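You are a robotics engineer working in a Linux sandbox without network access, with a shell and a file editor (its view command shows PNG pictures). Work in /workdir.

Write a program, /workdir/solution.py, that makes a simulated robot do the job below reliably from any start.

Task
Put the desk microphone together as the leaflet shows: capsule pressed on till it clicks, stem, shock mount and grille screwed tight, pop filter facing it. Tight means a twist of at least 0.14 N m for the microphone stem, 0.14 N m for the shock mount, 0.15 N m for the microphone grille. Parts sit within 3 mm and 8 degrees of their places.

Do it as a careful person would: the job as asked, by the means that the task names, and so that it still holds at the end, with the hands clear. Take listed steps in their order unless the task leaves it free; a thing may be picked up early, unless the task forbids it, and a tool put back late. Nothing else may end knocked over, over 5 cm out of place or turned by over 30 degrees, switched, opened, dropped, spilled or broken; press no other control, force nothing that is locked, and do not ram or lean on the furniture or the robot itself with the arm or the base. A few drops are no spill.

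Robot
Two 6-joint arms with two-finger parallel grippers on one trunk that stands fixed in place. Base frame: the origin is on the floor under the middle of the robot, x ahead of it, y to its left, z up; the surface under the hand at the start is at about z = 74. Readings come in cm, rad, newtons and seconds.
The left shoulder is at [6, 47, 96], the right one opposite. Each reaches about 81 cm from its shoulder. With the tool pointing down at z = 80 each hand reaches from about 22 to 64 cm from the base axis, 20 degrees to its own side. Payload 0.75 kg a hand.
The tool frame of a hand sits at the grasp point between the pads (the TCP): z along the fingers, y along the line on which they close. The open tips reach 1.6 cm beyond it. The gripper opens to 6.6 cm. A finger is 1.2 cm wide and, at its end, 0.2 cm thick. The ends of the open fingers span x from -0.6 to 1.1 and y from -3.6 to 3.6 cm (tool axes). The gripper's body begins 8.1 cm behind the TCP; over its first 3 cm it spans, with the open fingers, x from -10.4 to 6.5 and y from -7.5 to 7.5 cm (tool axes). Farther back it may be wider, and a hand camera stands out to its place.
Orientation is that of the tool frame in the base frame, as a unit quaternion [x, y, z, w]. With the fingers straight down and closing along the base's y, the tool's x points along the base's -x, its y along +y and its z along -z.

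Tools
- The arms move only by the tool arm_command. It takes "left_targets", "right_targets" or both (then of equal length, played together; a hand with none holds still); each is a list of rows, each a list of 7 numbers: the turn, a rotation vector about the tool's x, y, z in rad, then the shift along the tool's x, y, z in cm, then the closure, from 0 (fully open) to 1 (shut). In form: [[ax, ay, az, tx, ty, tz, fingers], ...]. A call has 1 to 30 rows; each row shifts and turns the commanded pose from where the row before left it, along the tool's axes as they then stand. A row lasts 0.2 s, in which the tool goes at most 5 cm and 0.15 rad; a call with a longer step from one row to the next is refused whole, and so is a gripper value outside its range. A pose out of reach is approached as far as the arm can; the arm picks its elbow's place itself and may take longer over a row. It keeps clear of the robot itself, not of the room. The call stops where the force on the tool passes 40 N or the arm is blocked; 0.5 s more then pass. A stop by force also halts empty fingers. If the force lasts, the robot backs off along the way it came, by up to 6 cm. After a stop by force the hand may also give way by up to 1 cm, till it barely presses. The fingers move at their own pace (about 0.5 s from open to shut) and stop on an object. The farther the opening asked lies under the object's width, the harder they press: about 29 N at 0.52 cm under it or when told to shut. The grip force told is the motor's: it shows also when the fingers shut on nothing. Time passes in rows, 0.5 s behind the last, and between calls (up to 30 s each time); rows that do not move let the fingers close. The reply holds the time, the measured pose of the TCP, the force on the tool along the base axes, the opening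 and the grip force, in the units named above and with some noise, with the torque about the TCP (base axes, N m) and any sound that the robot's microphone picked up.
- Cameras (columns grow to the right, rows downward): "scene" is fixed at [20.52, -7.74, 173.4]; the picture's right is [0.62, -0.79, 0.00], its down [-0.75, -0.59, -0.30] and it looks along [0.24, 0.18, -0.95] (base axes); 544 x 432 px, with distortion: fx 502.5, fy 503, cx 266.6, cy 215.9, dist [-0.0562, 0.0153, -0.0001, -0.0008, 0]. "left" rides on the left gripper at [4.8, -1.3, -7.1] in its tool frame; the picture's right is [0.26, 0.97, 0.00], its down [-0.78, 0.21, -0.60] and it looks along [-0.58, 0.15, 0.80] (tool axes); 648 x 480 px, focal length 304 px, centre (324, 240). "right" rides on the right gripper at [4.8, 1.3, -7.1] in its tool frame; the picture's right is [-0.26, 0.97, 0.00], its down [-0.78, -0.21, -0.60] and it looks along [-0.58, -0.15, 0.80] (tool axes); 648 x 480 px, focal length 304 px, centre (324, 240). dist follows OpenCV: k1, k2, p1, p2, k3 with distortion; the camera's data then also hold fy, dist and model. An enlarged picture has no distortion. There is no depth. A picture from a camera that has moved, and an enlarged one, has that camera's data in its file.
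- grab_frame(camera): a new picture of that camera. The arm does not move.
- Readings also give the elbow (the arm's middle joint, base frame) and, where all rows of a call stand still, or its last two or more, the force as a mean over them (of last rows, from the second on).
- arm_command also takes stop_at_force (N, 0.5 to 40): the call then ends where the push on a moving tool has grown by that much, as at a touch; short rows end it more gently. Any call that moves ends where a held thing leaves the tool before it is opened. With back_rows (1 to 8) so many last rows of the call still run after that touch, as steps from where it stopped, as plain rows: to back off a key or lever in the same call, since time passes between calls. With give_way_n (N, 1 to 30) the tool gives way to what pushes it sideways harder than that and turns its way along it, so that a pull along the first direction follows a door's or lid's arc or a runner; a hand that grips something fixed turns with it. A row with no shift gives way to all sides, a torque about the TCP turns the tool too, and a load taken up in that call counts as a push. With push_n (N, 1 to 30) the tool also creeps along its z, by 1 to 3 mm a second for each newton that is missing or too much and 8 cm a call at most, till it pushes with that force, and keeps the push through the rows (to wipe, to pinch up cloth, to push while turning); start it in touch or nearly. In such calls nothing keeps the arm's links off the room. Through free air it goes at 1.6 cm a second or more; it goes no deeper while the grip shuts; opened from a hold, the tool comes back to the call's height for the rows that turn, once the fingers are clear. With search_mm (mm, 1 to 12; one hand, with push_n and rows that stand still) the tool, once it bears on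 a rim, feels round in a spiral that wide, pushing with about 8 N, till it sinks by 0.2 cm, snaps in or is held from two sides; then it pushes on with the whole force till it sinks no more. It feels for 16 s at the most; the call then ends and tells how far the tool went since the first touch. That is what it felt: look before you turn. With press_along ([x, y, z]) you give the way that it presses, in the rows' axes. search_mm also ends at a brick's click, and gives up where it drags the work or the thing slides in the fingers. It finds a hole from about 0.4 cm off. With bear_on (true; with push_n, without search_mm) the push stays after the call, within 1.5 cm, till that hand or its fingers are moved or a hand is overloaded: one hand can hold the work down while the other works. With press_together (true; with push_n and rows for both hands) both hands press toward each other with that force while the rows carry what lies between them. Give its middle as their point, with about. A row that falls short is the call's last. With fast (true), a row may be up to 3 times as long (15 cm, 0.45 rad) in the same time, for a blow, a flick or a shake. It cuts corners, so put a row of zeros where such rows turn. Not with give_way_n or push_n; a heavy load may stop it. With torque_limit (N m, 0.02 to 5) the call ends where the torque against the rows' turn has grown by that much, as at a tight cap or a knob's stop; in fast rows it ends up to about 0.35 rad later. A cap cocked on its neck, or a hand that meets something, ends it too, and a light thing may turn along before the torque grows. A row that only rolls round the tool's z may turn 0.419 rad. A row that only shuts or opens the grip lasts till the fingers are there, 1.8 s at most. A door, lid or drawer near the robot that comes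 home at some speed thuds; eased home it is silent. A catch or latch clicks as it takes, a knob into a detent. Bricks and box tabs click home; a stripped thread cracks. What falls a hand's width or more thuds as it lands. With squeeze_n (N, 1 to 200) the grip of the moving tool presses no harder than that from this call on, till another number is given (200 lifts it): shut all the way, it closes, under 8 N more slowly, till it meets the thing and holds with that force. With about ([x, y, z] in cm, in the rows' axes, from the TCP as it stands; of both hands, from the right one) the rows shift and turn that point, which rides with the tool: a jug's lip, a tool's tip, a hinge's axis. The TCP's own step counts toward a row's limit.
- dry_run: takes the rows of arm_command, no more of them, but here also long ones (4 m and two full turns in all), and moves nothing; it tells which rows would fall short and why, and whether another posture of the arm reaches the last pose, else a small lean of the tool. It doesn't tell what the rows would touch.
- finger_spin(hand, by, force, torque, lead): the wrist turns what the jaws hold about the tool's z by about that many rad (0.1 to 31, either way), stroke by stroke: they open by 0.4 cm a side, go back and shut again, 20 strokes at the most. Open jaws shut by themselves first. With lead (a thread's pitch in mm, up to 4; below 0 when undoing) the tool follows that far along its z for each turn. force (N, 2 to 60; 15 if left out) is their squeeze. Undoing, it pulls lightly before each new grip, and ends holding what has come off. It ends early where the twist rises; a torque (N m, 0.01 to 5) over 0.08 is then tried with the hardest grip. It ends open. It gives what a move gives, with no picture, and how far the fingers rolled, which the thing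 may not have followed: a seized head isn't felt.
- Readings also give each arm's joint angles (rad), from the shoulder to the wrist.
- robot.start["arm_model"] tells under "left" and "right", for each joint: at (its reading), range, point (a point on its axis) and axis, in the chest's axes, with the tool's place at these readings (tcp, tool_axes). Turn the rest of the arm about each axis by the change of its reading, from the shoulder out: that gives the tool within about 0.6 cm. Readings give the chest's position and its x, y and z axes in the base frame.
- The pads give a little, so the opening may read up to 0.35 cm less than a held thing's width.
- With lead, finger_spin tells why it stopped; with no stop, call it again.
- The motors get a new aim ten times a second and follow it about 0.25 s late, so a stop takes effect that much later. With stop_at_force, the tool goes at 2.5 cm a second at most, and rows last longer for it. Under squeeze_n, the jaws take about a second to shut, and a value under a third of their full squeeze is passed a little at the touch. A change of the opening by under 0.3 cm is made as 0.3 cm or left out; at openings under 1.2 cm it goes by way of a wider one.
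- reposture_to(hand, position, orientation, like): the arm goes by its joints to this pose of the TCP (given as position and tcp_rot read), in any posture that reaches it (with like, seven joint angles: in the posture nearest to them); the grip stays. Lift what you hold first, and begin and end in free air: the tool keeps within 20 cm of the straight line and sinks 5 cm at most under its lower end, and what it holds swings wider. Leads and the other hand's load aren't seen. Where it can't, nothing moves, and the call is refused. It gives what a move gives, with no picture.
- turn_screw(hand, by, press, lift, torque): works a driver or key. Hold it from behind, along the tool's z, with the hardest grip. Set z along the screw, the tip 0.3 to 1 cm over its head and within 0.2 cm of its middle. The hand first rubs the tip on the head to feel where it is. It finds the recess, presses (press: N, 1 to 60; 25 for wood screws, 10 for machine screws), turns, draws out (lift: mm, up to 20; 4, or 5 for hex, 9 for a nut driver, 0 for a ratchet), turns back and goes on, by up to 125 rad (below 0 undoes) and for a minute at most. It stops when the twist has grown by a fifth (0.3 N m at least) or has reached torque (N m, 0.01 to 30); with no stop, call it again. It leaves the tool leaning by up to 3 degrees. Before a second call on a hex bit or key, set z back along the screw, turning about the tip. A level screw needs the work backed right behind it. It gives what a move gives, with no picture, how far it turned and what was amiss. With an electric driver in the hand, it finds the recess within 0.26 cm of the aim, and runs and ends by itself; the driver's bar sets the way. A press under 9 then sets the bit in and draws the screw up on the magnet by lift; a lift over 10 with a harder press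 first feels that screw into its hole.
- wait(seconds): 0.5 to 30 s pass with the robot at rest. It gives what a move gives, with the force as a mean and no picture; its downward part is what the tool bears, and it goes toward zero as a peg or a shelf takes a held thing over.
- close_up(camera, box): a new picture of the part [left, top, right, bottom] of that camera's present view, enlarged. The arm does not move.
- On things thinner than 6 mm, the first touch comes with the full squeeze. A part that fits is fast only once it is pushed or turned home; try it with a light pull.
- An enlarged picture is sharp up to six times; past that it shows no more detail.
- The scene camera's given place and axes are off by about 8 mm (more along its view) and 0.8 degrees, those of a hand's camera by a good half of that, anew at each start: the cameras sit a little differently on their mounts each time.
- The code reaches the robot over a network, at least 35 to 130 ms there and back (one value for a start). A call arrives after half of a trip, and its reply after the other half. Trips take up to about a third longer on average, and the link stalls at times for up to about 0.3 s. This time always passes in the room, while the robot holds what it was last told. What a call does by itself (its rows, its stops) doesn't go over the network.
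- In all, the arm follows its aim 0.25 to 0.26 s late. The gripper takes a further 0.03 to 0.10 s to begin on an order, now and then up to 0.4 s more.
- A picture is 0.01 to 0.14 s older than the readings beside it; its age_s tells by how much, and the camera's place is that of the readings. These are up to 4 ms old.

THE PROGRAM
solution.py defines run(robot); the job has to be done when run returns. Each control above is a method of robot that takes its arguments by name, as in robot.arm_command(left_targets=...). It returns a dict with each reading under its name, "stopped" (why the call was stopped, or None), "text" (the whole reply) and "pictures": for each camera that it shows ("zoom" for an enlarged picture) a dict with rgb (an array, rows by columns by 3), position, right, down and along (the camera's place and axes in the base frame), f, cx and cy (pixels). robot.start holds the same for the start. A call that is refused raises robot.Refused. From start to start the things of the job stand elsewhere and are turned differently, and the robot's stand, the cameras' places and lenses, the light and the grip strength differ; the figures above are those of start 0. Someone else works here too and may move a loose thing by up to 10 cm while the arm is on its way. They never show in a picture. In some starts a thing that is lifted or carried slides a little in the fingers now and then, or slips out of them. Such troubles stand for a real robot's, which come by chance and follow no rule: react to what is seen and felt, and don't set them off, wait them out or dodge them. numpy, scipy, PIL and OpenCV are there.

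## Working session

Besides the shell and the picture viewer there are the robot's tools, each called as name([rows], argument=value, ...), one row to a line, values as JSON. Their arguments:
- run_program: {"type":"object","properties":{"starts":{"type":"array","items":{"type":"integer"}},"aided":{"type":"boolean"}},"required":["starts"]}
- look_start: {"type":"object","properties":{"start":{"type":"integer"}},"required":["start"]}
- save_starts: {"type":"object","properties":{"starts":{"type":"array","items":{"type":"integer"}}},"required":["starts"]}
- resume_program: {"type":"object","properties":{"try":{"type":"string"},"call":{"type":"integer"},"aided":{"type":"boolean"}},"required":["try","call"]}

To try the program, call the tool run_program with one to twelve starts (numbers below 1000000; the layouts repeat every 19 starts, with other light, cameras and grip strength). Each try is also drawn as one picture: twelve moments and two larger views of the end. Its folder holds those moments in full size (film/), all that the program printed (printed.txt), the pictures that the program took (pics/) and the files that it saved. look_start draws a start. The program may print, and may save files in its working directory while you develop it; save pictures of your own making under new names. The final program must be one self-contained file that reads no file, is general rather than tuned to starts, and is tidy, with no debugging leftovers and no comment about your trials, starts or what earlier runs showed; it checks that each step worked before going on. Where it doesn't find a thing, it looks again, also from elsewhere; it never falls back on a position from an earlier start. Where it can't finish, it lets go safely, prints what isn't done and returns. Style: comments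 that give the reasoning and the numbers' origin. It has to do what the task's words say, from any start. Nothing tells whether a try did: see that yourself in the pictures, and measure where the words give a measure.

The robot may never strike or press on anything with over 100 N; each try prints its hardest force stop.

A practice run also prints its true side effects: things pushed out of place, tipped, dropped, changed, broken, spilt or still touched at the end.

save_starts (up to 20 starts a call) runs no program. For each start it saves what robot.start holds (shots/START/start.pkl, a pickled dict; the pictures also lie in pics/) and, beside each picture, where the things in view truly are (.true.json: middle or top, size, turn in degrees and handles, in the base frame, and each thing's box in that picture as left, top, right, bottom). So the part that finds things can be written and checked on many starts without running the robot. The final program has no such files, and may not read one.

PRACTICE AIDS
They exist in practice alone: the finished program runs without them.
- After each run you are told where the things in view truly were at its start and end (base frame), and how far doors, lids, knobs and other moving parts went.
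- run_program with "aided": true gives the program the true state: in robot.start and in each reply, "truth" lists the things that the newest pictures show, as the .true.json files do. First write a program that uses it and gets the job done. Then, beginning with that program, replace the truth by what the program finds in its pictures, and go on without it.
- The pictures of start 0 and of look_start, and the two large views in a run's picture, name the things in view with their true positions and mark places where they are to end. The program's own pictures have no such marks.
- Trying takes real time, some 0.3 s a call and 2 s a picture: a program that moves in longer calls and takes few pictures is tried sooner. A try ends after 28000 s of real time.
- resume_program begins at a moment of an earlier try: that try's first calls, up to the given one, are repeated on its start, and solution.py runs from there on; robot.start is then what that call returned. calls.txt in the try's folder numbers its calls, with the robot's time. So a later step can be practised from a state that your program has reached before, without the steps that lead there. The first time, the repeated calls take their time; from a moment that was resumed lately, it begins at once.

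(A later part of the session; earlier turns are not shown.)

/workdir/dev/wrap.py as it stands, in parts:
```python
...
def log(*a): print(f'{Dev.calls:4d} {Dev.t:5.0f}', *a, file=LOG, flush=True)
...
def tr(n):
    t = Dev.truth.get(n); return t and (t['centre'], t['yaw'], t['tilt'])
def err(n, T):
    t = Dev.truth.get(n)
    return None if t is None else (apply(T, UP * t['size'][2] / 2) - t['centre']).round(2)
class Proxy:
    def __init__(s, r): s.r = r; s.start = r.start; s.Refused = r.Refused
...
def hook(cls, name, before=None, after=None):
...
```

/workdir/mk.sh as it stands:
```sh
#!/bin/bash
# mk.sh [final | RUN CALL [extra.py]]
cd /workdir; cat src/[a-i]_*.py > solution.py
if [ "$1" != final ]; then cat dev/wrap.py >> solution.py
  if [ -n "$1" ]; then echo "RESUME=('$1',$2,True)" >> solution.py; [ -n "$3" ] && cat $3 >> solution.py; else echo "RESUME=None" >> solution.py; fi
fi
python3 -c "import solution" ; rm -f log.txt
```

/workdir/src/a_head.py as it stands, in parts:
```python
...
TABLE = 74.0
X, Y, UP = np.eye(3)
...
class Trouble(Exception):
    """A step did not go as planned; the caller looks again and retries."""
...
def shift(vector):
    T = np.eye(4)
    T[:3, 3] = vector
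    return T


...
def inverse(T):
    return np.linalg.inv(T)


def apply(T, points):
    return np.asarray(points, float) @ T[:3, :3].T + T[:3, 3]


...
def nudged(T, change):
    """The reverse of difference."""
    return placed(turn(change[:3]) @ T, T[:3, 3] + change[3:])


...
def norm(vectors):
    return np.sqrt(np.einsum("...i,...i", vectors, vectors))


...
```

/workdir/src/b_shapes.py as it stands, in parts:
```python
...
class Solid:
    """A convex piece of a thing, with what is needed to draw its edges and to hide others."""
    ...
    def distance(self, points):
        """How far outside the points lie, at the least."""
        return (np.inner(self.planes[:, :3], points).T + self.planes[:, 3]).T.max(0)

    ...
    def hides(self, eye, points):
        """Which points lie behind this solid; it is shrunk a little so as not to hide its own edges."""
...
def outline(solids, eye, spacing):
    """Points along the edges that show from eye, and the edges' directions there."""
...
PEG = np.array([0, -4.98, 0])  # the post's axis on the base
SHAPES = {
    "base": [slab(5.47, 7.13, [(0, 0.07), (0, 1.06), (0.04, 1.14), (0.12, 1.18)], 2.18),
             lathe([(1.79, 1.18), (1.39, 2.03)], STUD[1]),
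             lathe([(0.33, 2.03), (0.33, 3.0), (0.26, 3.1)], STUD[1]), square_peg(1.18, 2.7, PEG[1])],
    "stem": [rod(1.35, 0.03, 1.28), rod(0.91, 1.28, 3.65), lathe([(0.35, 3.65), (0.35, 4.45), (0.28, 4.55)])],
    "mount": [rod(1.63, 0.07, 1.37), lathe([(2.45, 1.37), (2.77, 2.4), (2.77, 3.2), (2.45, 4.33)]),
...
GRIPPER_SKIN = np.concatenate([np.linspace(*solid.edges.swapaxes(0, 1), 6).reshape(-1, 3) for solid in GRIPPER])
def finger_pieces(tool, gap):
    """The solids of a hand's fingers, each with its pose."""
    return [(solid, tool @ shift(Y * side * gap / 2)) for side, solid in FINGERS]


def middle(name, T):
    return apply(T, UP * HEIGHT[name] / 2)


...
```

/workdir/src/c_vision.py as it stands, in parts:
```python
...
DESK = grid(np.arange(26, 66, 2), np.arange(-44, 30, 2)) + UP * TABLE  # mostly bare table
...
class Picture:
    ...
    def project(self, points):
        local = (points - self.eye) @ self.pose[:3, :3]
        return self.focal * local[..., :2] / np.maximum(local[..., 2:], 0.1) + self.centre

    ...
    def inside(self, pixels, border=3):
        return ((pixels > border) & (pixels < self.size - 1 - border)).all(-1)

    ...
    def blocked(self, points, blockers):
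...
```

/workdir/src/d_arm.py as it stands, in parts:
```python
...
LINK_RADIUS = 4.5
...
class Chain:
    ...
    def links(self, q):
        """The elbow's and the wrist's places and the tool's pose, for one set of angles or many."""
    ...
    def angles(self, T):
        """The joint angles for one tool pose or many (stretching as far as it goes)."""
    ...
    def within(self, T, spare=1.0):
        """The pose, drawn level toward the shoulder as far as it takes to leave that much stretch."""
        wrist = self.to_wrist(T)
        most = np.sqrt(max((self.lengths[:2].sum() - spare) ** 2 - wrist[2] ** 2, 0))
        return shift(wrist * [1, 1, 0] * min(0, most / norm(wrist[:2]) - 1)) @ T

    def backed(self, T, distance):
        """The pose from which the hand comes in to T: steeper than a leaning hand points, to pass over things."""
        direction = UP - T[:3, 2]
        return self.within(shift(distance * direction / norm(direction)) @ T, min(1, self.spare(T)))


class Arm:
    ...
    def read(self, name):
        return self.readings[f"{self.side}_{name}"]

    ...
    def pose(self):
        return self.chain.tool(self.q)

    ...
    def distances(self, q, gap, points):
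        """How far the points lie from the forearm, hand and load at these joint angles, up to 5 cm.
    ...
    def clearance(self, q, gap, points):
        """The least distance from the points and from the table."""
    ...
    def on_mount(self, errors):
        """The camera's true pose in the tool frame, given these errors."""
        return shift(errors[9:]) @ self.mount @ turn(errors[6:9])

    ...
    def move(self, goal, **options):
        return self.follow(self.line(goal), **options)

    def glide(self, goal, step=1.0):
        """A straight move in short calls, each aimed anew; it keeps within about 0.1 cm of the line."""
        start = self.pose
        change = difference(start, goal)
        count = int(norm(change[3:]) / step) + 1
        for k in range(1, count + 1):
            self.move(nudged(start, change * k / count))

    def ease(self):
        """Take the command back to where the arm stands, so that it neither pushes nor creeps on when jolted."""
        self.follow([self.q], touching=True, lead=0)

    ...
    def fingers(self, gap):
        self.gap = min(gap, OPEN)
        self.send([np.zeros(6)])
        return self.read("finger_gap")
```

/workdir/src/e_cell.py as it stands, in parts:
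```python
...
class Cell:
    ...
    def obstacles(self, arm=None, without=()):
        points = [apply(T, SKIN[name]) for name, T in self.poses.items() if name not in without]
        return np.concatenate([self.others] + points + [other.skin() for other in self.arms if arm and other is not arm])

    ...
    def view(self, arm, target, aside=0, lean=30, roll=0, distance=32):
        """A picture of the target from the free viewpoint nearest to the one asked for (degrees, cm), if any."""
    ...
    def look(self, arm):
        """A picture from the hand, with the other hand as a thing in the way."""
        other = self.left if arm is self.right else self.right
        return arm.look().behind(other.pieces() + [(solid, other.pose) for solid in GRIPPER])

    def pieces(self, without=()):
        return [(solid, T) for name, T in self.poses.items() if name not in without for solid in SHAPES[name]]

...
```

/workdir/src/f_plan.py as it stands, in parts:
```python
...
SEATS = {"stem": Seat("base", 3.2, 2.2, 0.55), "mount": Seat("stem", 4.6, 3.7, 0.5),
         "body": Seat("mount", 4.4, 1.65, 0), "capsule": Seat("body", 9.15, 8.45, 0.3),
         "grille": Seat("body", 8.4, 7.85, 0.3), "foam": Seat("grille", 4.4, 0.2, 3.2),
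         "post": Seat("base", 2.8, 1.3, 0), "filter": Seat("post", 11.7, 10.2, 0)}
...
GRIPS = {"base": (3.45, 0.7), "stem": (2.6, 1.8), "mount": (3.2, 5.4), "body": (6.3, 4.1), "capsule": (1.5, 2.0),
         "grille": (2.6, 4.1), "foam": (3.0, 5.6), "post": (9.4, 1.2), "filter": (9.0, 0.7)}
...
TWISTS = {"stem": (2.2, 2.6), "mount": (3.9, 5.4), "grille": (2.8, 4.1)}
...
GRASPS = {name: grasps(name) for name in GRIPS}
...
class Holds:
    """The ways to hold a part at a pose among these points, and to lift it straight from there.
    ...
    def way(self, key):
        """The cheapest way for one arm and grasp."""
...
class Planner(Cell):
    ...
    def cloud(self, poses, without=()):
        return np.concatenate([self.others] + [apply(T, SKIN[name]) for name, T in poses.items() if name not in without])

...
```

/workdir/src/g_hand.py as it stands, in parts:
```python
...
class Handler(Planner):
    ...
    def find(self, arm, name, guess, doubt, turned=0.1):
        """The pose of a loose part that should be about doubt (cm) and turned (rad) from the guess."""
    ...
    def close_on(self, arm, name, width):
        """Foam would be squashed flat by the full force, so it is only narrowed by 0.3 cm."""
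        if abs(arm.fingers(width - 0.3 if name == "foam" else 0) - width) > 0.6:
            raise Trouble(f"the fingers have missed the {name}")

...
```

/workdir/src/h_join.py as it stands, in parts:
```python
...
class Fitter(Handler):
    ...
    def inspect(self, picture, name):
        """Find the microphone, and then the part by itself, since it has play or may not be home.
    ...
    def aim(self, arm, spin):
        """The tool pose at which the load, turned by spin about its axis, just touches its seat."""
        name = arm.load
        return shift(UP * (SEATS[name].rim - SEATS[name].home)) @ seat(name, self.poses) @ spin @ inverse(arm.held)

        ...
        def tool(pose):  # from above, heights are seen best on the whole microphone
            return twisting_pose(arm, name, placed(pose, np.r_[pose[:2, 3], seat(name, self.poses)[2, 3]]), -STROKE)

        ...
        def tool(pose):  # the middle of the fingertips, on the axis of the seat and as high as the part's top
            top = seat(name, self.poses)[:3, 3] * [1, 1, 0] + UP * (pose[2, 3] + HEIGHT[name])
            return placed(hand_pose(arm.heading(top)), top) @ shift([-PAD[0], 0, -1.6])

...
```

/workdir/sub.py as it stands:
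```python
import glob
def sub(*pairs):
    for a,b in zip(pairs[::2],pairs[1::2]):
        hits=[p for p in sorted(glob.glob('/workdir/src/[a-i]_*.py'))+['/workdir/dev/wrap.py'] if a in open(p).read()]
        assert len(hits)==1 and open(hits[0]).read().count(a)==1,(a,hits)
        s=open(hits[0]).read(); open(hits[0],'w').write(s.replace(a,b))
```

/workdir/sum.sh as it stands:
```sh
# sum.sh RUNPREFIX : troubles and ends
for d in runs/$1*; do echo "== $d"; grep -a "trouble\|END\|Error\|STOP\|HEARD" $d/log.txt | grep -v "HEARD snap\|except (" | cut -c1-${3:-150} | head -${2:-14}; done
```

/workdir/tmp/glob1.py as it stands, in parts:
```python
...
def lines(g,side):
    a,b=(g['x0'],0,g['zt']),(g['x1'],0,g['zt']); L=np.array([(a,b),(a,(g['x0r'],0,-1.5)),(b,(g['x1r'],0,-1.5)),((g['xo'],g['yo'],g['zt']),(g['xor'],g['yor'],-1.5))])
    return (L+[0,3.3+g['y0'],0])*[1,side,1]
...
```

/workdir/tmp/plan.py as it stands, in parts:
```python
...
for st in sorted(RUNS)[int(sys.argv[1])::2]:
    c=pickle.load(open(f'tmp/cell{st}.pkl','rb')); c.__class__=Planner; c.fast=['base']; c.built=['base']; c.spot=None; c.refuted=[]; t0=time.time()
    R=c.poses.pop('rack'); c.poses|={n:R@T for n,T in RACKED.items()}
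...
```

```bash
cd /workdir; python3 - <<'E'
from sub import sub
sub('''LINK_RADIUS = 4.5
''','''LINK_RADIUS = 4.5
# The robot's bench. Dry runs stop the fingertips at x = 17.3 and z = 83.3; the rest allows for the readings' errors.
BENCH = Solid(list(itertools.product((-30, 18), (-70, 70), (0, 84))))
''',
'''        """The least distance from the points and from the table."""
        T = self.chain.tool(q)
''','''        """The least distance from the points, the table and the bench."""
        _, wrist, T = self.chain.links(q)
''',
'''        lowest = min(tips[:, 2].min() + 0.7, apply(T, GRIPPER_SKIN)[:, 2].min())
        return min(lowest - TABLE, self.distances(q, gap, points).min())
''','''        gripper = apply(T, GRIPPER_SKIN)
        return min(tips[:, 2].min() + 0.7 - TABLE, gripper[:, 2].min() - TABLE, self.distances(q, gap, points).min(),
                   BENCH.distance(tips).min() + 1.2, BENCH.distance(gripper).min(), BENCH.distance(wrist) - LINK_RADIUS)
''',
'''            self.move(nudged(start, change * k / count))

''','''            self.move(nudged(start, change * k / count))

    def arrive(self, goal):
        """Glide to a pose that has to be met closely; tells whether it was."""
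        self.glide(goal, 0.8)
        for _ in range(2):
            if norm((self.pose - goal)[:3, 3]) > 0.12:
                self.move(goal)
        return norm((self.pose - goal)[:3, 3]) < 0.5

''',
'''        self.quality = self.merit = 0.0
''','''        self.quality = self.merit = self.length = 0.0
''',
'''            if len(points) < 10:
                return
''','''            self.length = len(points) * 4 / scale
            if len(points) < 10:
                return
''',
'''quality is the share of the
    visible outline that ends on an edge, merit the same less a toll for straying from the guess, and
    information the inverse covariance that the picture gives.''','''length is that of the visible
    outline, quality the share of it that ends on an edge, merit the same less a toll for straying from the guess,
    and information the inverse covariance that the picture gives.''',
'''        if fit.quality < 0.35:
            raise Trouble("the microphone is not where it was")
''','''        if fit.length < 5:  # from close above, a wide part may hide all that is under it
            return
        if fit.quality < 0.35:
            raise Trouble("the microphone is not where it was")
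''',
'''        arm.glide(self.find(arm, name, pose, 0.3, 0.04) @ tool)
        self.close_on(arm, name, way.grasp.width)
''','''        try:
            self.close_at(arm, self.find(arm, name, pose, 0.3, 0.04) @ tool, name, way.grasp.width)
        except Missed:  # this hold and those like it count dearer from now on
            alike = [grasp.tool[:3, 2] @ tool[:3, 2] > 0.95 for grasp in GRASPS[name]]
            self.setbacks[name][way.key[0], alike] += 3
            raise
''',
'''    def close_on(self, arm, name, width):
        """Foam would be squashed flat by the full force, so it is only narrowed by 0.3 cm."""
        if abs(arm.fingers(width - 0.3 if name == "foam" else 0) - width) > 0.6:
            raise Trouble(f"the fingers have missed the {name}")
''','''    def close_at(self, arm, T, name, width):
        """Foam would be squashed flat by the full force, so it is only narrowed by 0.3 cm."""
        if not arm.arrive(T):
            raise Missed(f"the fingers don't get to the {name}")
        arm.ease()
        if abs(arm.fingers(width - 0.3 if name == "foam" else 0) - width) > 0.6:
            raise Missed(f"the fingers have missed the {name}")
''',
'''class Askew(Trouble):''','''class Missed(Trouble):
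    """The fingers have not got hold of a part that was seen."""


class Askew(Trouble):''',
'''        for back in (4, 0):
            before = middle("body", self.poses["body"])
            self.inspect(self.look(arm), "body")
            T = shift(middle("body", self.poses["body"]) - before) @ T
            arm.glide(arm.chain.backed(T, back))
        self.close_on(arm, "body", GRIPS["body"][1])
''','''        for back in (7, 4):
            arm.glide(arm.chain.backed(T, back))
            before = middle("body", self.poses["body"])
            self.inspect(self.look(arm), "body")
            T = shift(middle("body", self.poses["body"]) - before) @ T
        self.close_at(arm, T, "body", GRIPS["body"][1])
''',
'''            arm.glide(tool(self.poses[name]), 0.8)
            arm.ease()
            self.close_on(arm, name, width)
''','''            self.close_at(arm, tool(self.poses[name]), name, width)
''',
'''            self.close_on(arm, name, TWISTS[name][1])
''','''            arm.fingers(0)
''',
'''    def __init__(self, arms, name, pose, points, lift=2.5):''','''    def __init__(self, arms, name, pose, points, lift=2.5, setbacks=np.zeros((1, 1))):''',
'''        self.efforts += 5 * slant + [[grasp.cost] for grasp in self.grasps]''','''        self.efforts += 5 * slant + [[grasp.cost] for grasp in self.grasps] + setbacks[..., None]''',
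'''        self.spot = None  # where the stud is to be
''','''        self.spot = None  # where the stud is to be
        self.setbacks = {name: np.zeros((2, len(GRASPS[name]))) for name in GRASPS}  # extra costs, by arm and grasp
''',
'''        return Holds(self.arms, name, self.poses[name] if pose is None else pose, self.cloud(poses or self.poses, [name]))
''','''        points = self.cloud(poses or self.poses, [name])
        if pose is None:
            return Holds(self.arms, name, self.poses[name], points, setbacks=self.setbacks[name])
        return Holds(self.arms, name, pose, points)
''',
'''            self.poses[name] = way.pose
        self.find'''[4:],'''        self.poses[name], self.setbacks[name][:] = way.pose, 0
        self.find''',
'''            goal = self.aim(arm, spin)
            aside = 0 * UP
            if name in ("foam", "filter"):  # these hide their seats, so the look is from 5 cm off, away from the stud
                aside = goal[:3, 1] * np.copysign(5, goal[:3, 1] @ self.poses["base"][:3, :3] @ PEG) * [1, 1, 0]
            arm.glide(arm.chain.within(shift(height * UP + aside) @ goal, 0.3))
''','''            arm.glide(self.outlook(arm, shift(height * UP) @ self.aim(arm, spin)))
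''',
'''    def line_up(self, arm, spin):''','''    def outlook(self, arm, T):
        """The tool pose nearest beside T from which the load leaves the camera a fair view of its support."""
        support, points, views = SEATS[arm.load].support, self.obstacles(arm), []
        least = min(2, arm.clearance(arm.chain.angles(T), arm.read("finger_gap"), points) - 0.3)
        for aside in (0, 2.5, -2.5, 5, -5):
            P = arm.chain.within(shift(aside * T[:3, 1] * [1, 1, 0]) @ T, 0.3)
            if not aside or arm.clearance(arm.chain.angles(P), arm.read("finger_gap"), points) > least:
                eye = (P @ arm.on_mount(arm.errors))[:3, 3]
                edges = apply(self.poses[support], outline(SHAPES[support], apply(inverse(self.poses[support]), eye), 0.2)[0])
                blockers = finger_pieces(P, arm.read("finger_gap")) + [(solid, P @ arm.held) for solid in SHAPES[arm.load]]
                views.append((min(0.5, 1 - hidden(eye, edges, blockers + self.pieces([support])).mean()), P))
        return max(views, key=lambda view: view[0])[1]

    def line_up(self, arm, spin):''',
'''    def blocked(self, points, blockers):
        hidden, rays = np.zeros(len(points), bool), points - self.eye
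        rays /= norm(rays)[:, None]
        for solid, T in blockers:
            towards = apply(T, solid.centre) - self.eye
            close = towards @ towards - (rays @ towards) ** 2 < solid.radius ** 2
            if close.any():
                back = inverse(T)
                hidden[close] |= solid.hides(apply(back, self.eye), apply(back, points[close]))
        return hidden
''','''    def sees(self, points):
        return self.inside(self.project(points)) & ~hidden(self.eye, points, self.blockers)
''',
'''        seen = self.inside(pixels) & ~self.blocked(DESK, self.blockers)
''','''        seen = self.sees(DESK)
''',
'''        return (self.inside(self.project(points)) & ~self.blocked(points, self.blockers)).mean() > 0.6''','''        return self.sees(points).mean() > 0.6''',
'''        seen = self.inside(pixels) & ~self.blocked(points, self.blockers)
''','''        seen = self.sees(points)
''',
'''# All sizes were fitted''','''def hidden(eye, points, pieces):
    """Which points lie behind any of these solids, each with its pose."""
    behind, rays = np.zeros(len(points), bool), points - eye
    rays /= norm(rays)[:, None]
    for solid, T in pieces:
        towards = apply(T, solid.centre) - eye
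        close = towards @ towards - (rays @ towards) ** 2 < solid.radius ** 2
        if close.any():
            back = inverse(T)
            behind[close] |= solid.hides(apply(back, eye), apply(back, points[close]))
    return behind


# All sizes were fitted''',
'TWIST_AXIS = 0.25 * X  # the pads end 0.25 cm beside the roll axis, so a screw is held that much farther in','TWIST_AXIS = 0.3 * X  # the pads end 0.25 cm beside the roll axis, so a screw is held a little farther in',
'''            if r.get('heard')''','''            for l in r.get('text', '').split('\\n'):
                if 'leant' in l or 'out of reach' in l or 'struck' in l: log('   NOTE', l[:170])
                elif ':' not in l and l.strip() and l[:40] not in Dev.lines: Dev.lines.add(l[:40]); log('   LINE', l[:170])
            if r.get('heard')''',
'class Dev: calls = 0;','class Dev: lines = set(); calls = 0;',
"hook(Job, 'close_on', before=lambda j, arm, n, w:","hook(Job, 'close_at', after=lambda j, r, arm, T, n, w:",
"hook(Job, 'twist'","hook(Job, 'outlook', after=lambda j, r, arm, T: log('   outlook', round(float((r - T)[:3, 3] @ T[:3, 1]), 1)))\nhook(Job, 'check_stance', after=lambda j, r, n: log('   stance', n, round(np.degrees(np.arccos(np.clip(j.poses[n][2, 2], -1, 1)))), err(n, j.poses[n]), tr(n)))\nhook(Job, 'twist'",
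)
E
sed -i 's/STOP\\|HEARD/STOP\\|NOTE\\|LINE\\|HEARD/' sum.sh; ./mk.sh; export OMP_NUM_THREADS=1 OPENBLAS_NUM_THREADS=1;  sed -i "s/c.refuted=\[\];/c.refuted=[]; c.setbacks={n:np.zeros((2,len(GRASPS[n]))) for n in GRASPS};/" tmp/plan.py; python3 tmp/plan.py 0 > tmp/o0.txt 2>&1 & python3 tmp/plan.py 1 > tmp/o1.txt 2>&1; wait; cat tmp/o0.txt tmp/o1.txt | cut -c1-200; grep -a "lowered.*of 1.1" -A4 runs/058*/log.txt | grep -a "lowered\|insp foam" | cut -c6-150
```

```text
0 B[61. 11.] W[35. -2.] 1s foam:r10/0.1>r10/0.0 stem:r-20/9.3>r-20/4.2L stem:r-40/6.4>r60/7.3 | base:l30/2.3:31 hold0.8 16s
2 B[57. -1.] W[37. -8.] 5s foam:r0/0.0>r0/0.0 body:l10/0.1>l10/0.0 stem:l10/2.3>l10/2.1L stem:r50/7.2>r-50/6.5 | base:r30/1.7:20 caps:l30/3.6>l30/2.2 hold0.7 18s
4 B[56. -5.] W[39. -8.] 1s foam:r0/0.0>r0/0.0 stem:r-39/11.5>r60/8.8 | base:r30/1.0:19 hold0.7 5s
6 B[59.  8.] W[31. -0.] 1s stem:r50/7.1>r-50/6.4 | base:l30/0.8:25 base:l0/0.0:3 hold0.8 4s
8 B[60.  5.] W[33. -2.] 2s stem:l0/2.4>l0/2.2L stem:l50/7.1>l-50/8.9 | base:l30/1.7:27 body:r40/3.8>r40/1.6 hold2.5 10s
10 B[52. 10.] W[37. -4.] 4s gril:r20/0.3>r20/0.7 caps:l0/1.7>l0/1.7 stem:l0/1.8>l0/2.2L stem:l50/7.1>l-50/7.3 | base:l20/0.2:22 hold0.8 29s
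12 B[52. -1.] W[39. -8.] 4s foam:r0/0.0>r0/0.0 stem:l50/7.1>l-50/6.8 | base:l30/0.8:16 caps:l30/2.9>l30/2.3 hold0.7 8s
1 B[43. -3.] W[ 37. -14.] 6s foam:r0/0.0>r0/0.0 stem:l0/2.4>l0/1.7L stem:l-40/6.2>l60/8.4 | base:r10/0.1:12 caps:r30/2.8>r30/2.3 hold0.7 20s
3 B[52. -1.] W[ 37. -16.] 9s foam:r0/0.0>r0/0.0 gril:r0/0.0>r0/0.0 stem:r0/1.7>r0/2.1L stem:r50/7.0>r-50/6.8 | base:r20/0.9:20 hold0.8 30s
5 B[58.  2.] W[33. -8.] 4s moun:r0/0.0>r0/0.0 foam:r0/0.0>r0/0.0 gril:l10/0.1>l10/0.1 caps:l10/2.0>l10/2.0 stem:l-10/8.2>l-10/4.4L stem:l50/7.1>l-50/6.8 | base:l40/1.6:26 caps:l20/2.5>l20/2.4 hold0.7 
7 B[53. -9.] W[39. -8.] 3s stem:l0/4.7>l0/2.8L stem:l50/7.0>l-50/6.3 | base:r20/0.4:16 gril:r20/4.0>r20/0.7 hold0.7 18s
9 B[57.  0.] W[ 39. -10.] 6s body:r0/0.0>r0/0.0 stem:r50/7.6>r-50/6.8 | base:l30/2.3:20 caps:l30/2.9>l30/3.2 hold0.7 8s
11 B[ 54. -10.] W[ 39. -18.] 12s foam:r0/0.0>r0/0.0 gril:r0/0.0>r0/0.0 stem:l10/2.1>l10/2.4L stem:l50/7.1>l-50/7.7 | base:r10/0.5:16 hold0.9 26s
18 B[51. -6.] W[ 41. -10.] 5s moun:r0/0.0>r0/0.0 stem:l-1/10.8>l0/6.0L stem:l50/7.1>l-50/7.2 | base:r20/0.4:13 hold0.7 19s
058_start10/log.txt:1033  1504    lowered -1.15 of 1.1 F [1.0, 1.5, 3.5]
058_start10/log.txt-1040  1509    insp foam q0.94 d [ 0.1 -0.4 -0. ] [ 0.03 -0.03 -2.02] err [-0.11 -0.25 -0.01] tilt 0 pic 152
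058_start4/log.txt: 945  1375    lowered -1.12 of 1.1 F [3.6, 4.2, 3.8]
058_start4/log.txt- 952  1381    insp foam q0.96 d [-0.1 -0.6 -0. ] [ 0.1   0.07 -2.  ] err [ 0.14 -0.09  0.  ] tilt 1 pic 121
058_start7/log.txt: 851  1310    lowered -1.26 of 1.1 F [1.2, 2.4, 1.4]
058_start7/log.txt- 858  1315    insp foam q0.93 d [ 0.  -0.3  0. ] [ 0.15 -0.04 -2.07] err [ 0.72 -0.53  0.  ] tilt 0 pic 119
058_start9/log.txt: 901  1322    lowered -1.12 of 1.1 F [0.3, -0.1, 2.9]
```

run_program(starts=[11,12,13,14,15,16], aided=true)

```text
start 11: the program ran to its end; ended at 1640 s after 1211 calls; force stops 0; side effects: none; picture: runs/064_start11/film.png
truly, at the start (base frame, cm): microphone base middle [54.7, -9.8, 75.6], turned 91.0 degrees; microphone body middle [46.2, 2.0, 78.6], turned 11.0 degrees; foam windshield middle [34.0, -18.2, 76.8], turned -131.0 degrees; pop filter post middle [60.1, -23.4, 81.0], turned -76.0 degrees; pop filter middle [62.2, -31.6, 80.2], turned -76.0 degrees; microphone stem middle [52.6, 8.5, 75.2], turned -49.0 degrees; shock mount middle [40.6, 10.5, 76.2], turned -43.0 degrees; microphone capsule middle [38.6, 3.3, 74.9], turned -41.0 degrees; microphone grille middle [39.0, -10.2, 76.2], turned 8.0 degrees; peg board middle [61.4, -28.2, 75.2], turned -76.0 degrees; red sign letter middle [42.5, 21.0, 77.6], turned -98.0 degrees; pink sign letter middle [43.0, 30.5, 77.6], turned -75.0 degrees
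truly, at the end (base frame, cm): microphone base middle [41.4, -17.8, 75.6], turned 106.0 degrees; microphone body middle [39.8, -18.2, 86.1], turned 10.0 degrees; foam windshield middle [39.7, -18.3, 92.4], turned -117.0 degrees; pop filter post middle [46.2, -16.5, 81.1], turned 106.0 degrees; pop filter middle [46.2, -16.5, 90.5], turned -76.0 degrees; microphone stem middle [39.8, -18.2, 78.5], turned -52.0 degrees; shock mount middle [39.8, -18.2, 82.1], turned -89.0 degrees; microphone grille middle [39.8, -18.2, 91.6], turned 0.0 degrees; orange sign letter middle [43.0, 49.5, 77.6], turned 80.0 degrees; purple sign letter middle [42.5, 40.0, 77.6], turned -102.0 degrees; blue sign letter middle [42.5, 59.0, 77.6], turned -80.0 degrees; pink sign letter middle [43.0, 30.5, 77.6], turned -75.0 degrees; sign rail middle [53.0, 40.0, 75.5], turned -90.0 degrees; red sign letter middle [42.5, 21.0, 77.6], turned -98.0 degrees; wooden grip middle [48.0, -71.0, 77.7], turned -90.0 degrees; yellow sign letter middle [63.5, 45.0, 77.6], turned -78.0 degrees

start 12: the program ran to its end; ended at 1545 s after 1121 calls; force stops 0; side effects: none; picture: runs/064_start12/film.png
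truly, at the start (base frame, cm): microphone base middle [52.4, -1.7, 75.6], turned -13.0 degrees; microphone body middle [54.3, 17.0, 78.6], turned 165.0 degrees; foam windshield middle [36.6, -7.3, 76.8], turned 99.0 degrees; pop filter post middle [56.2, -19.1, 81.0], turned -56.0 degrees; pop filter middle [60.9, -26.2, 80.2], turned -56.0 degrees; microphone stem middle [39.8, 6.1, 75.2], turned -153.0 degrees; shock mount middle [33.0, 15.3, 76.2], turned 11.0 degrees; microphone capsule middle [55.7, 9.5, 74.9], turned 122.0 degrees; microphone grille middle [47.5, -21.4, 76.2], turned 141.0 degrees; red sign letter middle [42.5, 26.0, 77.6], turned -98.0 degrees; pink sign letter middle [43.0, 35.5, 77.6], turned -75.0 degrees; peg board middle [59.0, -23.3, 75.2], turned -56.0 degrees; green sign letter middle [63.5, 30.0, 77.6], turned 105.0 degrees; purple sign letter middle [42.5, 45.0, 77.6], turned -102.0 degrees
truly, at the end (base frame, cm): microphone base middle [40.1, -12.2, 75.6], turned 2.0 degrees; microphone body middle [39.9, -10.5, 86.1], turned 107.0 degrees; foam windshield middle [39.9, -10.6, 92.4], turned 93.0 degrees; pop filter post middle [40.2, -17.1, 81.1], turned 2.0 degrees; pop filter middle [40.2, -17.1, 90.5], turned 2.0 degrees; shock mount middle [40.0, -10.6, 82.1], turned -107.0 degrees; microphone grille middle [39.9, -10.5, 91.6], turned -147.0 degrees; purple sign letter middle [42.5, 45.0, 77.6], turned -102.0 degrees; orange sign letter middle [43.0, 54.5, 77.6], turned 80.0 degrees; pink sign letter middle [43.0, 35.5, 77.6], turned -75.0 degrees; blue sign letter middle [42.5, 64.0, 77.6], turned -80.0 degrees; red sign letter middle [42.5, 26.0, 77.6], turned -98.0 degrees; sign rail middle [53.0, 45.0, 75.5],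 turned -90.0 degrees; wooden grip middle [48.0, -66.0, 77.7], turned -90.0 degrees; grey sign letter middle [63.0, 40.0, 77.6], turned -85.0 degrees; yellow sign letter middle [63.5, 50.0, 77.6], turned -78.0 degrees
Looking again: the capsule is not where it was expected.

start 13: the program ran to its end; ended at 3127 s after 2304 calls; force stops 0; side effects: none; picture: runs/064_start13/film.png
truly, at the start (base frame, cm): microphone base middle [59.6, 8.0, 75.6], turned -156.0 degrees; microphone body middle [45.6, 23.5, 78.6], turned -24.0 degrees; foam windshield middle [44.1, -12.1, 76.8], turned 78.0 degrees; pop filter post middle [60.5, -12.6, 81.0], turned -84.0 degrees; pop filter middle [61.4, -21.1, 80.2], turned -84.0 degrees; microphone stem middle [57.4, 20.8, 75.2], turned -91.0 degrees; shock mount middle [30.5, 4.9, 76.2], turned 18.0 degrees; microphone capsule middle [41.4, 3.4, 74.9], turned 114.0 degrees; microphone grille middle [39.3, 10.9, 76.2], turned -112.0 degrees; red sign letter middle [42.5, 31.0, 77.6], turned -98.0 degrees; pink sign letter middle [43.0, 40.5, 77.6], turned -75.0 degrees
truly, at the end (base frame, cm): microphone base middle [40.8, -13.4, 75.6], turned 152.0 degrees; microphone body middle [40.1, -14.9, 86.1], turned -153.0 degrees; foam windshield middle [40.0, -14.9, 92.4], turned 58.0 degrees; pop filter post middle [43.1, -9.0, 81.1], turned 152.0 degrees; pop filter middle [55.8, -14.7, 75.2], turned 9.0 degrees; microphone stem middle [40.0, -14.9, 78.5], turned -2.0 degrees; shock mount middle [40.0, -14.9, 82.1], turned 4.0 degrees; pink sign letter middle [43.0, 40.5, 77.6], turned -75.0 degrees; purple sign letter middle [42.5, 50.0, 77.6], turned -102.0 degrees; orange sign letter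 middle [43.0, 59.5, 77.6], turned 80.0 degrees; red sign letter middle [42.5, 31.0, 77.6], turned -98.0 degrees; wooden grip middle [48.0, -61.0, 77.7], turned -90.0 degrees; blue sign letter middle [42.5, 69.0, 77.6], turned -80.0 degrees; sign rail middle [53.0, 50.0, 75.5], turned -90.0 degrees; grey sign letter middle [63.0, 45.0, 77.6], turned -85.0 degrees
Looking again: the microphone is not where it was.
Looking again: the base is not where it was expected.
Looking again: the mount is not on its seat.
Looking again: the foam is not in the fingers.
Looking again: the post is not on its seat.
Looking again: the post is not on its seat.
Looking again: the post is not on its seat.
Looking again: the fingers don't get to the filter.
Looking again: no hand can set the filter down anywhere.
Looking again: no hand can set the filter down anywhere.
Looking again: no hand can set the filter down anywhere.
Looking again: no hand can set the filter down anywhere.
Looking again: no hand can set the filter down anywhere.
Looking again: no hand can set the filter down anywhere.
Looking again: no hand can set the filter down anywhere.
Looking again: no hand can set the filter down anywhere.
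Not done: filter

start 14: the program ran to its end; ended at 2003 s after 1211 calls; force stops 0; side effects: none; picture: runs/064_start14/film.png
truly, at the start (base frame, cm): microphone base middle [58.5, 5.2, 75.6], turned 93.0 degrees; microphone body middle [34.2, 19.5, 78.6], turned 167.0 degrees; foam windshield middle [30.6, 3.4, 76.8], turned -75.0 degrees; pop filter post middle [52.2, -14.6, 81.0], turned -85.0 degrees; pop filter middle [53.0, -23.0, 80.2], turned -85.0 degrees; microphone stem middle [52.9, -5.2, 75.2], turned -24.0 degrees; shock mount middle [42.3, 0.8, 76.2], turned -94.0 degrees; microphone capsule middle [61.2, -4.8, 74.9], turned -174.0 degrees; microphone grille middle [58.4, 23.9, 76.2], turned -113.0 degrees; red sign letter middle [42.5, 31.0, 77.6], turned -98.0 degrees; peg board middle [52.7, -19.6, 75.2], turned -85.0 degrees; pink sign letter middle [43.0, 40.5, 77.6], turned -75.0 degrees; green sign letter middle [63.5, 35.0, 77.6], turned 105.0 degrees; purple sign letter middle [42.5, 50.0, 77.6], turned -102.0 degrees; sign rail middle [53.0, 50.0, 75.5], turned -90.0 degrees; grey sign letter middle [63.0, 45.0, 77.6], turned -85.0 degrees
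truly, at the end (base frame, cm): microphone base middle [34.3, -12.0, 75.6], turned 134.0 degrees; microphone body middle [33.2, -13.2, 86.1], turned 61.0 degrees; foam windshield middle [30.6, 3.4, 76.8], turned -75.0 degrees; pop filter post middle [52.2, -14.6, 81.0], turned -85.0 degrees; pop filter middle [53.0, -23.0, 80.2], turned -85.0 degrees; shock mount middle [33.1, -13.1, 82.1], turned 144.0 degrees; microphone capsule middle [61.2, -4.8, 74.9], turned -174.0 degrees; microphone grille middle [58.4, 23.9, 76.2], turned -113.0 degrees; pink sign letter middle [43.0, 40.5, 77.6], turned -75.0 degrees; purple sign letter middle [42.5, 50.0, 77.6], turned -102.0 degrees; orange sign letter middle [43.0, 59.5, 77.6], turned 80.0 degrees; wooden grip middle [48.0, -61.0, 77.7], turned -90.0 degrees; red sign letter middle [42.5, 31.0, 77.6], turned -98.0 degrees; blue sign letter middle [42.5, 69.0, 77.6], turned -80.0 degrees; sign rail middle [53.0, 50.0, 75.5], turned -90.0 degrees; grey sign letter middle [63.0, 45.0, 77.6], turned -85.0 degrees
Looking again: no hand can get at the capsule.
Looking again: no hand can get at the capsule.
Looking again: no hand can get at the capsule.
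Looking again: no hand can get at the capsule.
Looking again: no hand can get at the capsule.
Looking again: the base is not where it was expected.
Looking again: the microphone is not where it was.
Looking again: no hand can get at the capsule.
Looking again: no hand can get at the capsule.
Looking again: the capsule is nowhere to be seen.
Looking again: no hand can get at the capsule.
Looking again: no hand can get at the capsule.
Looking again: no hand can get at the capsule.
Looking again: no hand can get at the capsule.
Looking again: no hand can get at the capsule.
Looking again: no hand can get at the capsule.
Not done: capsule, grille, foam, post, filter

start 15: the program ran to its end; ended at 4368 s after 2621 calls; force stops 0; side effects: none; picture: runs/064_start15/film.png
truly, at the start (base frame, cm): microphone base middle [53.8, -2.3, 75.6], turned 59.0 degrees; microphone body middle [56.9, 13.2, 78.6], turned 46.0 degrees; foam windshield middle [44.7, -23.3, 76.8], turned -133.0 degrees; pop filter post middle [59.8, -18.3, 81.0], turned -90.0 degrees; pop filter middle [59.8, -26.8, 80.2], turned -90.0 degrees; microphone stem middle [36.8, 0.6, 75.2], turned 140.0 degrees; shock mount middle [43.3, 15.4, 76.2], turned 105.0 degrees; microphone capsule middle [40.1, 7.6, 74.9], turned -5.0 degrees; microphone grille middle [40.3, -9.4, 76.2], turned 116.0 degrees; red sign letter middle [42.5, 26.0, 77.6], turned -98.0 degrees; peg board middle [59.8, -23.3, 75.2], turned -90.0 degrees; pink sign letter middle [43.0, 35.5, 77.6], turned -75.0 degrees
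truly, at the end (base frame, cm): microphone base middle [45.3, -9.2, 75.6], turned 100.0 degrees; microphone body middle [43.6, -9.5, 86.1], turned -158.0 degrees; foam windshield middle [29.1, -16.6, 76.7], turned 145.0 degrees; pop filter post middle [50.3, -8.3, 81.2], turned 10.0 degrees; pop filter middle [47.5, -8.2, 90.8], turned -80.0 degrees; microphone stem middle [43.6, -9.5, 78.5], turned -19.0 degrees; shock mount middle [43.6, -9.5, 82.1], turned -22.0 degrees; microphone grille middle [43.6, -9.5, 91.6], turned 114.0 degrees; pink sign letter middle [43.0, 35.5, 77.6], turned -75.0 degrees; red sign letter middle [42.5, 26.0, 77.6], turned -98.0 degrees; wooden grip middle [48.0, -66.0, 77.7], turned -90.0 degrees; sign rail middle [53.0, 45.0, 75.5], turned -90.0 degrees; grey sign letter middle [63.0, 40.0, 77.6], turned -85.0 degrees
Looking again: the mount is not on its seat.
Looking again: the post is not on its seat.
Looking again: the post is not on its seat.
Looking again: the post is not on its seat.
Looking again: the post is not on its seat.
Looking again: the post is not on its seat.
Looking again: the post is not on its seat.
Looking again: the post is not on its seat.
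Looking again: the post is not on its seat.
Looking again: the post is not on its seat.
Looking again: the post is not on its seat.
Looking again: the foam doesn't sit straight.
Looking again: the filter is nowhere to be seen.
Looking again: the filter is nowhere to be seen.
Looking again: the filter is nowhere to be seen.
Looking again: the filter is nowhere to be seen.
Not done: foam, post, filter

start 16: the program ran to its end; ended at 1663 s after 1186 calls; force stops 0; side effects: none; picture: runs/064_start16/film.png
truly, at the start (base frame, cm): microphone base middle [56.7, -6.1, 75.6], turned -89.0 degrees; microphone body middle [53.8, 4.4, 78.6], turned 175.0 degrees; foam windshield middle [42.1, -14.7, 76.8], turned 96.0 degrees; pop filter post middle [55.3, -24.3, 81.0], turned -84.0 degrees; pop filter middle [56.2, -32.7, 80.2], turned -84.0 degrees; microphone stem middle [61.6, 11.4, 75.2], turned 9.0 degrees; shock mount middle [30.6, 4.3, 76.2], turned -175.0 degrees; microphone capsule middle [63.7, -15.1, 74.9], turned 162.0 degrees; microphone grille middle [45.1, -31.8, 76.2], turned 22.0 degrees; blue sign letter middle [42.5, 59.0, 77.6], turned -80.0 degrees; orange sign letter middle [43.0, 49.5, 77.6], turned 80.0 degrees; purple sign letter middle [42.5, 40.0, 77.6], turned -102.0 degrees; peg board middle [55.8, -29.2, 75.2], turned -84.0 degrees; teal sign letter middle [63.0, 55.0, 77.6], turned -105.0 degrees; sign rail middle [53.0, 40.0, 75.5], turned -90.0 degrees; yellow sign letter middle [63.5, 45.0, 77.6], turned -78.0 degrees
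truly, at the end (base frame, cm): microphone base middle [43.7, -14.5, 75.6], turned -91.0 degrees; microphone body middle [45.4, -14.5, 86.1], turned 168.0 degrees; foam windshield middle [45.4, -14.5, 92.4], turned 90.0 degrees; pop filter post middle [38.8, -14.5, 81.1], turned 179.0 degrees; pop filter middle [38.8, -14.5, 90.5], turned -91.0 degrees; microphone stem middle [45.4, -14.6, 78.5], turned 141.0 degrees; shock mount middle [45.4, -14.6, 82.1], turned 156.0 degrees; microphone grille middle [45.4, -14.5, 91.6], turned 59.0 degrees; orange sign letter middle [43.0, 49.5, 77.6], turned 80.0 degrees; purple sign letter middle [42.5, 40.0, 77.6], turned -102.0 degrees; blue sign letter middle [42.5, 59.0, 77.6], turned -80.0 degrees; pink sign letter middle [43.0, 30.5, 77.6], turned -75.0 degrees; sign rail middle [53.0, 40.0, 75.5], turned -90.0 degrees; red sign letter middle [42.5, 21.0, 77.6], turned -98.0 degrees; wooden grip middle [48.0, -71.0, 77.7], turned -90.0 degrees; peg board middle [55.7, -29.3, 75.2], turned -85.0 degrees
Looking again: the left hand was stopped on its way.
```

```bash
cd /workdir; sh sum.sh 064 12 190
```

```text
== runs/064_start11
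   4    12    LINE 2.72 times; it has an f, cx and cy of its own
   5    12    LINE 2.76 times; it has an f, cx and cy of its own
   7    12    LINE 2.79 times; it has an f, cx and cy of its own
   8    12    LINE 2.83 times; it has an f, cx and cy of its own
  10    12    LINE 2.70 times; it has an f, cx and cy of its own
  11    12    LINE 2.74 times; it has an f, cx and cy of its own
  15    34    LINE taken
  99   243    STOP stopped in row 1 (right hand): the held thing left the tool; the commanded pose is now the measured one
 992  1392    STOP stopped in row 1 (right hand): the held thing left the tool; the commanded pose is now the measured one
1211  1640 END ['base', 'stem', 'mount', 'body', 'capsule', 'grille', 'foam', 'post', 'filter'] cpu 249 real 1364 mem 555
== runs/064_start12
   4    12    LINE 2.50 times; it has an f, cx and cy of its own
   5    12    LINE 2.53 times; it has an f, cx and cy of its own
   7    12    LINE 2.52 times; it has an f, cx and cy of its own
   8    12    LINE 2.55 times; it has an f, cx and cy of its own
  10    12    LINE 2.46 times; it has an f, cx and cy of its own
  11    12    LINE 2.49 times; it has an f, cx and cy of its own
  15    32    LINE taken
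 637   922 !! trouble: the capsule is not where it was expected
 991  1394    STOP stopped in row 1 (right hand): the held thing left the tool; the commanded pose is now the measured one
1121  1545 END ['base', 'stem', 'mount', 'body', 'capsule', 'grille', 'foam', 'post', 'filter'] cpu 213 real 1288 mem 556
== runs/064_start13
   3    12    LINE 2.67 times; it has an f, cx and cy of its own
   4    12    LINE 2.68 times; it has an f, cx and cy of its own
   5    12    LINE 2.73 times; it has an f, cx and cy of its own
   6    12    LINE 2.74 times; it has an f, cx and cy of its own
   7    12    LINE 2.70 times; it has an f, cx and cy of its own
   8    12    LINE 2.63 times; it has an f, cx and cy of its own
   9    12    LINE 2.64 times; it has an f, cx and cy of its own
  10    12    LINE 2.61 times; it has an f, cx and cy of its own
  13    32    LINE taken
  93   200    STOP stopped in row 1 (right hand): the held thing left the tool; the commanded pose is now the measured one
 251   401    STOP stopped in row 1 (left hand): the held thing left the tool; the commanded pose is now the measured one
 260   407 !! trouble: the microphone is not where it was
== runs/064_start14
   4    13    LINE 2.30 times; it has an f, cx and cy of its own
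   5    13    LINE 2.31 times; it has an f, cx and cy of its own
   7    13    LINE 2.27 times; it has an f, cx and cy of its own
   8    13    LINE 2.28 times; it has an f, cx and cy of its own
  10    13    LINE 2.25 times; it has an f, cx and cy of its own
  13    32    LINE taken
 195   349 !! trouble: no hand can get at the capsule
 229   405 !! trouble: no hand can get at the capsule
 263   463 !! trouble: no hand can get at the capsule
 297   524 !! trouble: no hand can get at the capsule
 331   584 !! trouble: no hand can get at the capsule
 375   670 !! trouble: the base is not where it was expected
== runs/064_start15
   4    12    LINE 2.25 times; it has an f, cx and cy of its own
   6    12    LINE 2.24 times; it has an f, cx and cy of its own
   7    12    LINE 2.27 times; it has an f, cx and cy of its own
  10    12    LINE 2.22 times; it has an f, cx and cy of its own
  11    12    LINE 2.23 times; it has an f, cx and cy of its own
  14    32    LINE taken
 568   876 !! trouble: the mount is not on its seat
 968  1388    STOP stopped in row 1 (right hand): the held thing left the tool; the commanded pose is now the measured one
1094  1537 !! trouble: the post is not on its seat
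1144  1612 !! trouble: the post is not on its seat
1198  1700 !! trouble: the post is not on its seat
1250  1780 !! trouble: the post is not on its seat
== runs/064_start16
   3     7    LINE 3.40 times; it has an f, cx and cy of its own
   4     7    LINE 3.41 times; it has an f, cx and cy of its own
   5     7    LINE 3.38 times; it has an f, cx and cy of its own
   6     7    LINE 3.39 times; it has an f, cx and cy of its own
   7     7    LINE 3.24 times; it has an f, cx and cy of its own
   8     7    LINE 3.25 times; it has an f, cx and cy of its own
  11    25    LINE taken
  92   224    STOP stopped in row 1 (right hand): the held thing left the tool; the commanded pose is now the measured one
 137   289    STOP stopped in row 6 (left hand): the held thing left the tool; the commanded pose is now the measured one
 137   289 !! trouble: the left hand was stopped on its way
1004  1446    STOP stopped in row 1 (right hand): the held thing left the tool; the commanded pose is now the measured one
1186  1663 END ['base', 'stem', 'mount', 'body', 'capsule', 'grille', 'foam', 'post', 'filter'] cpu 253 real 1313 mem 479
```

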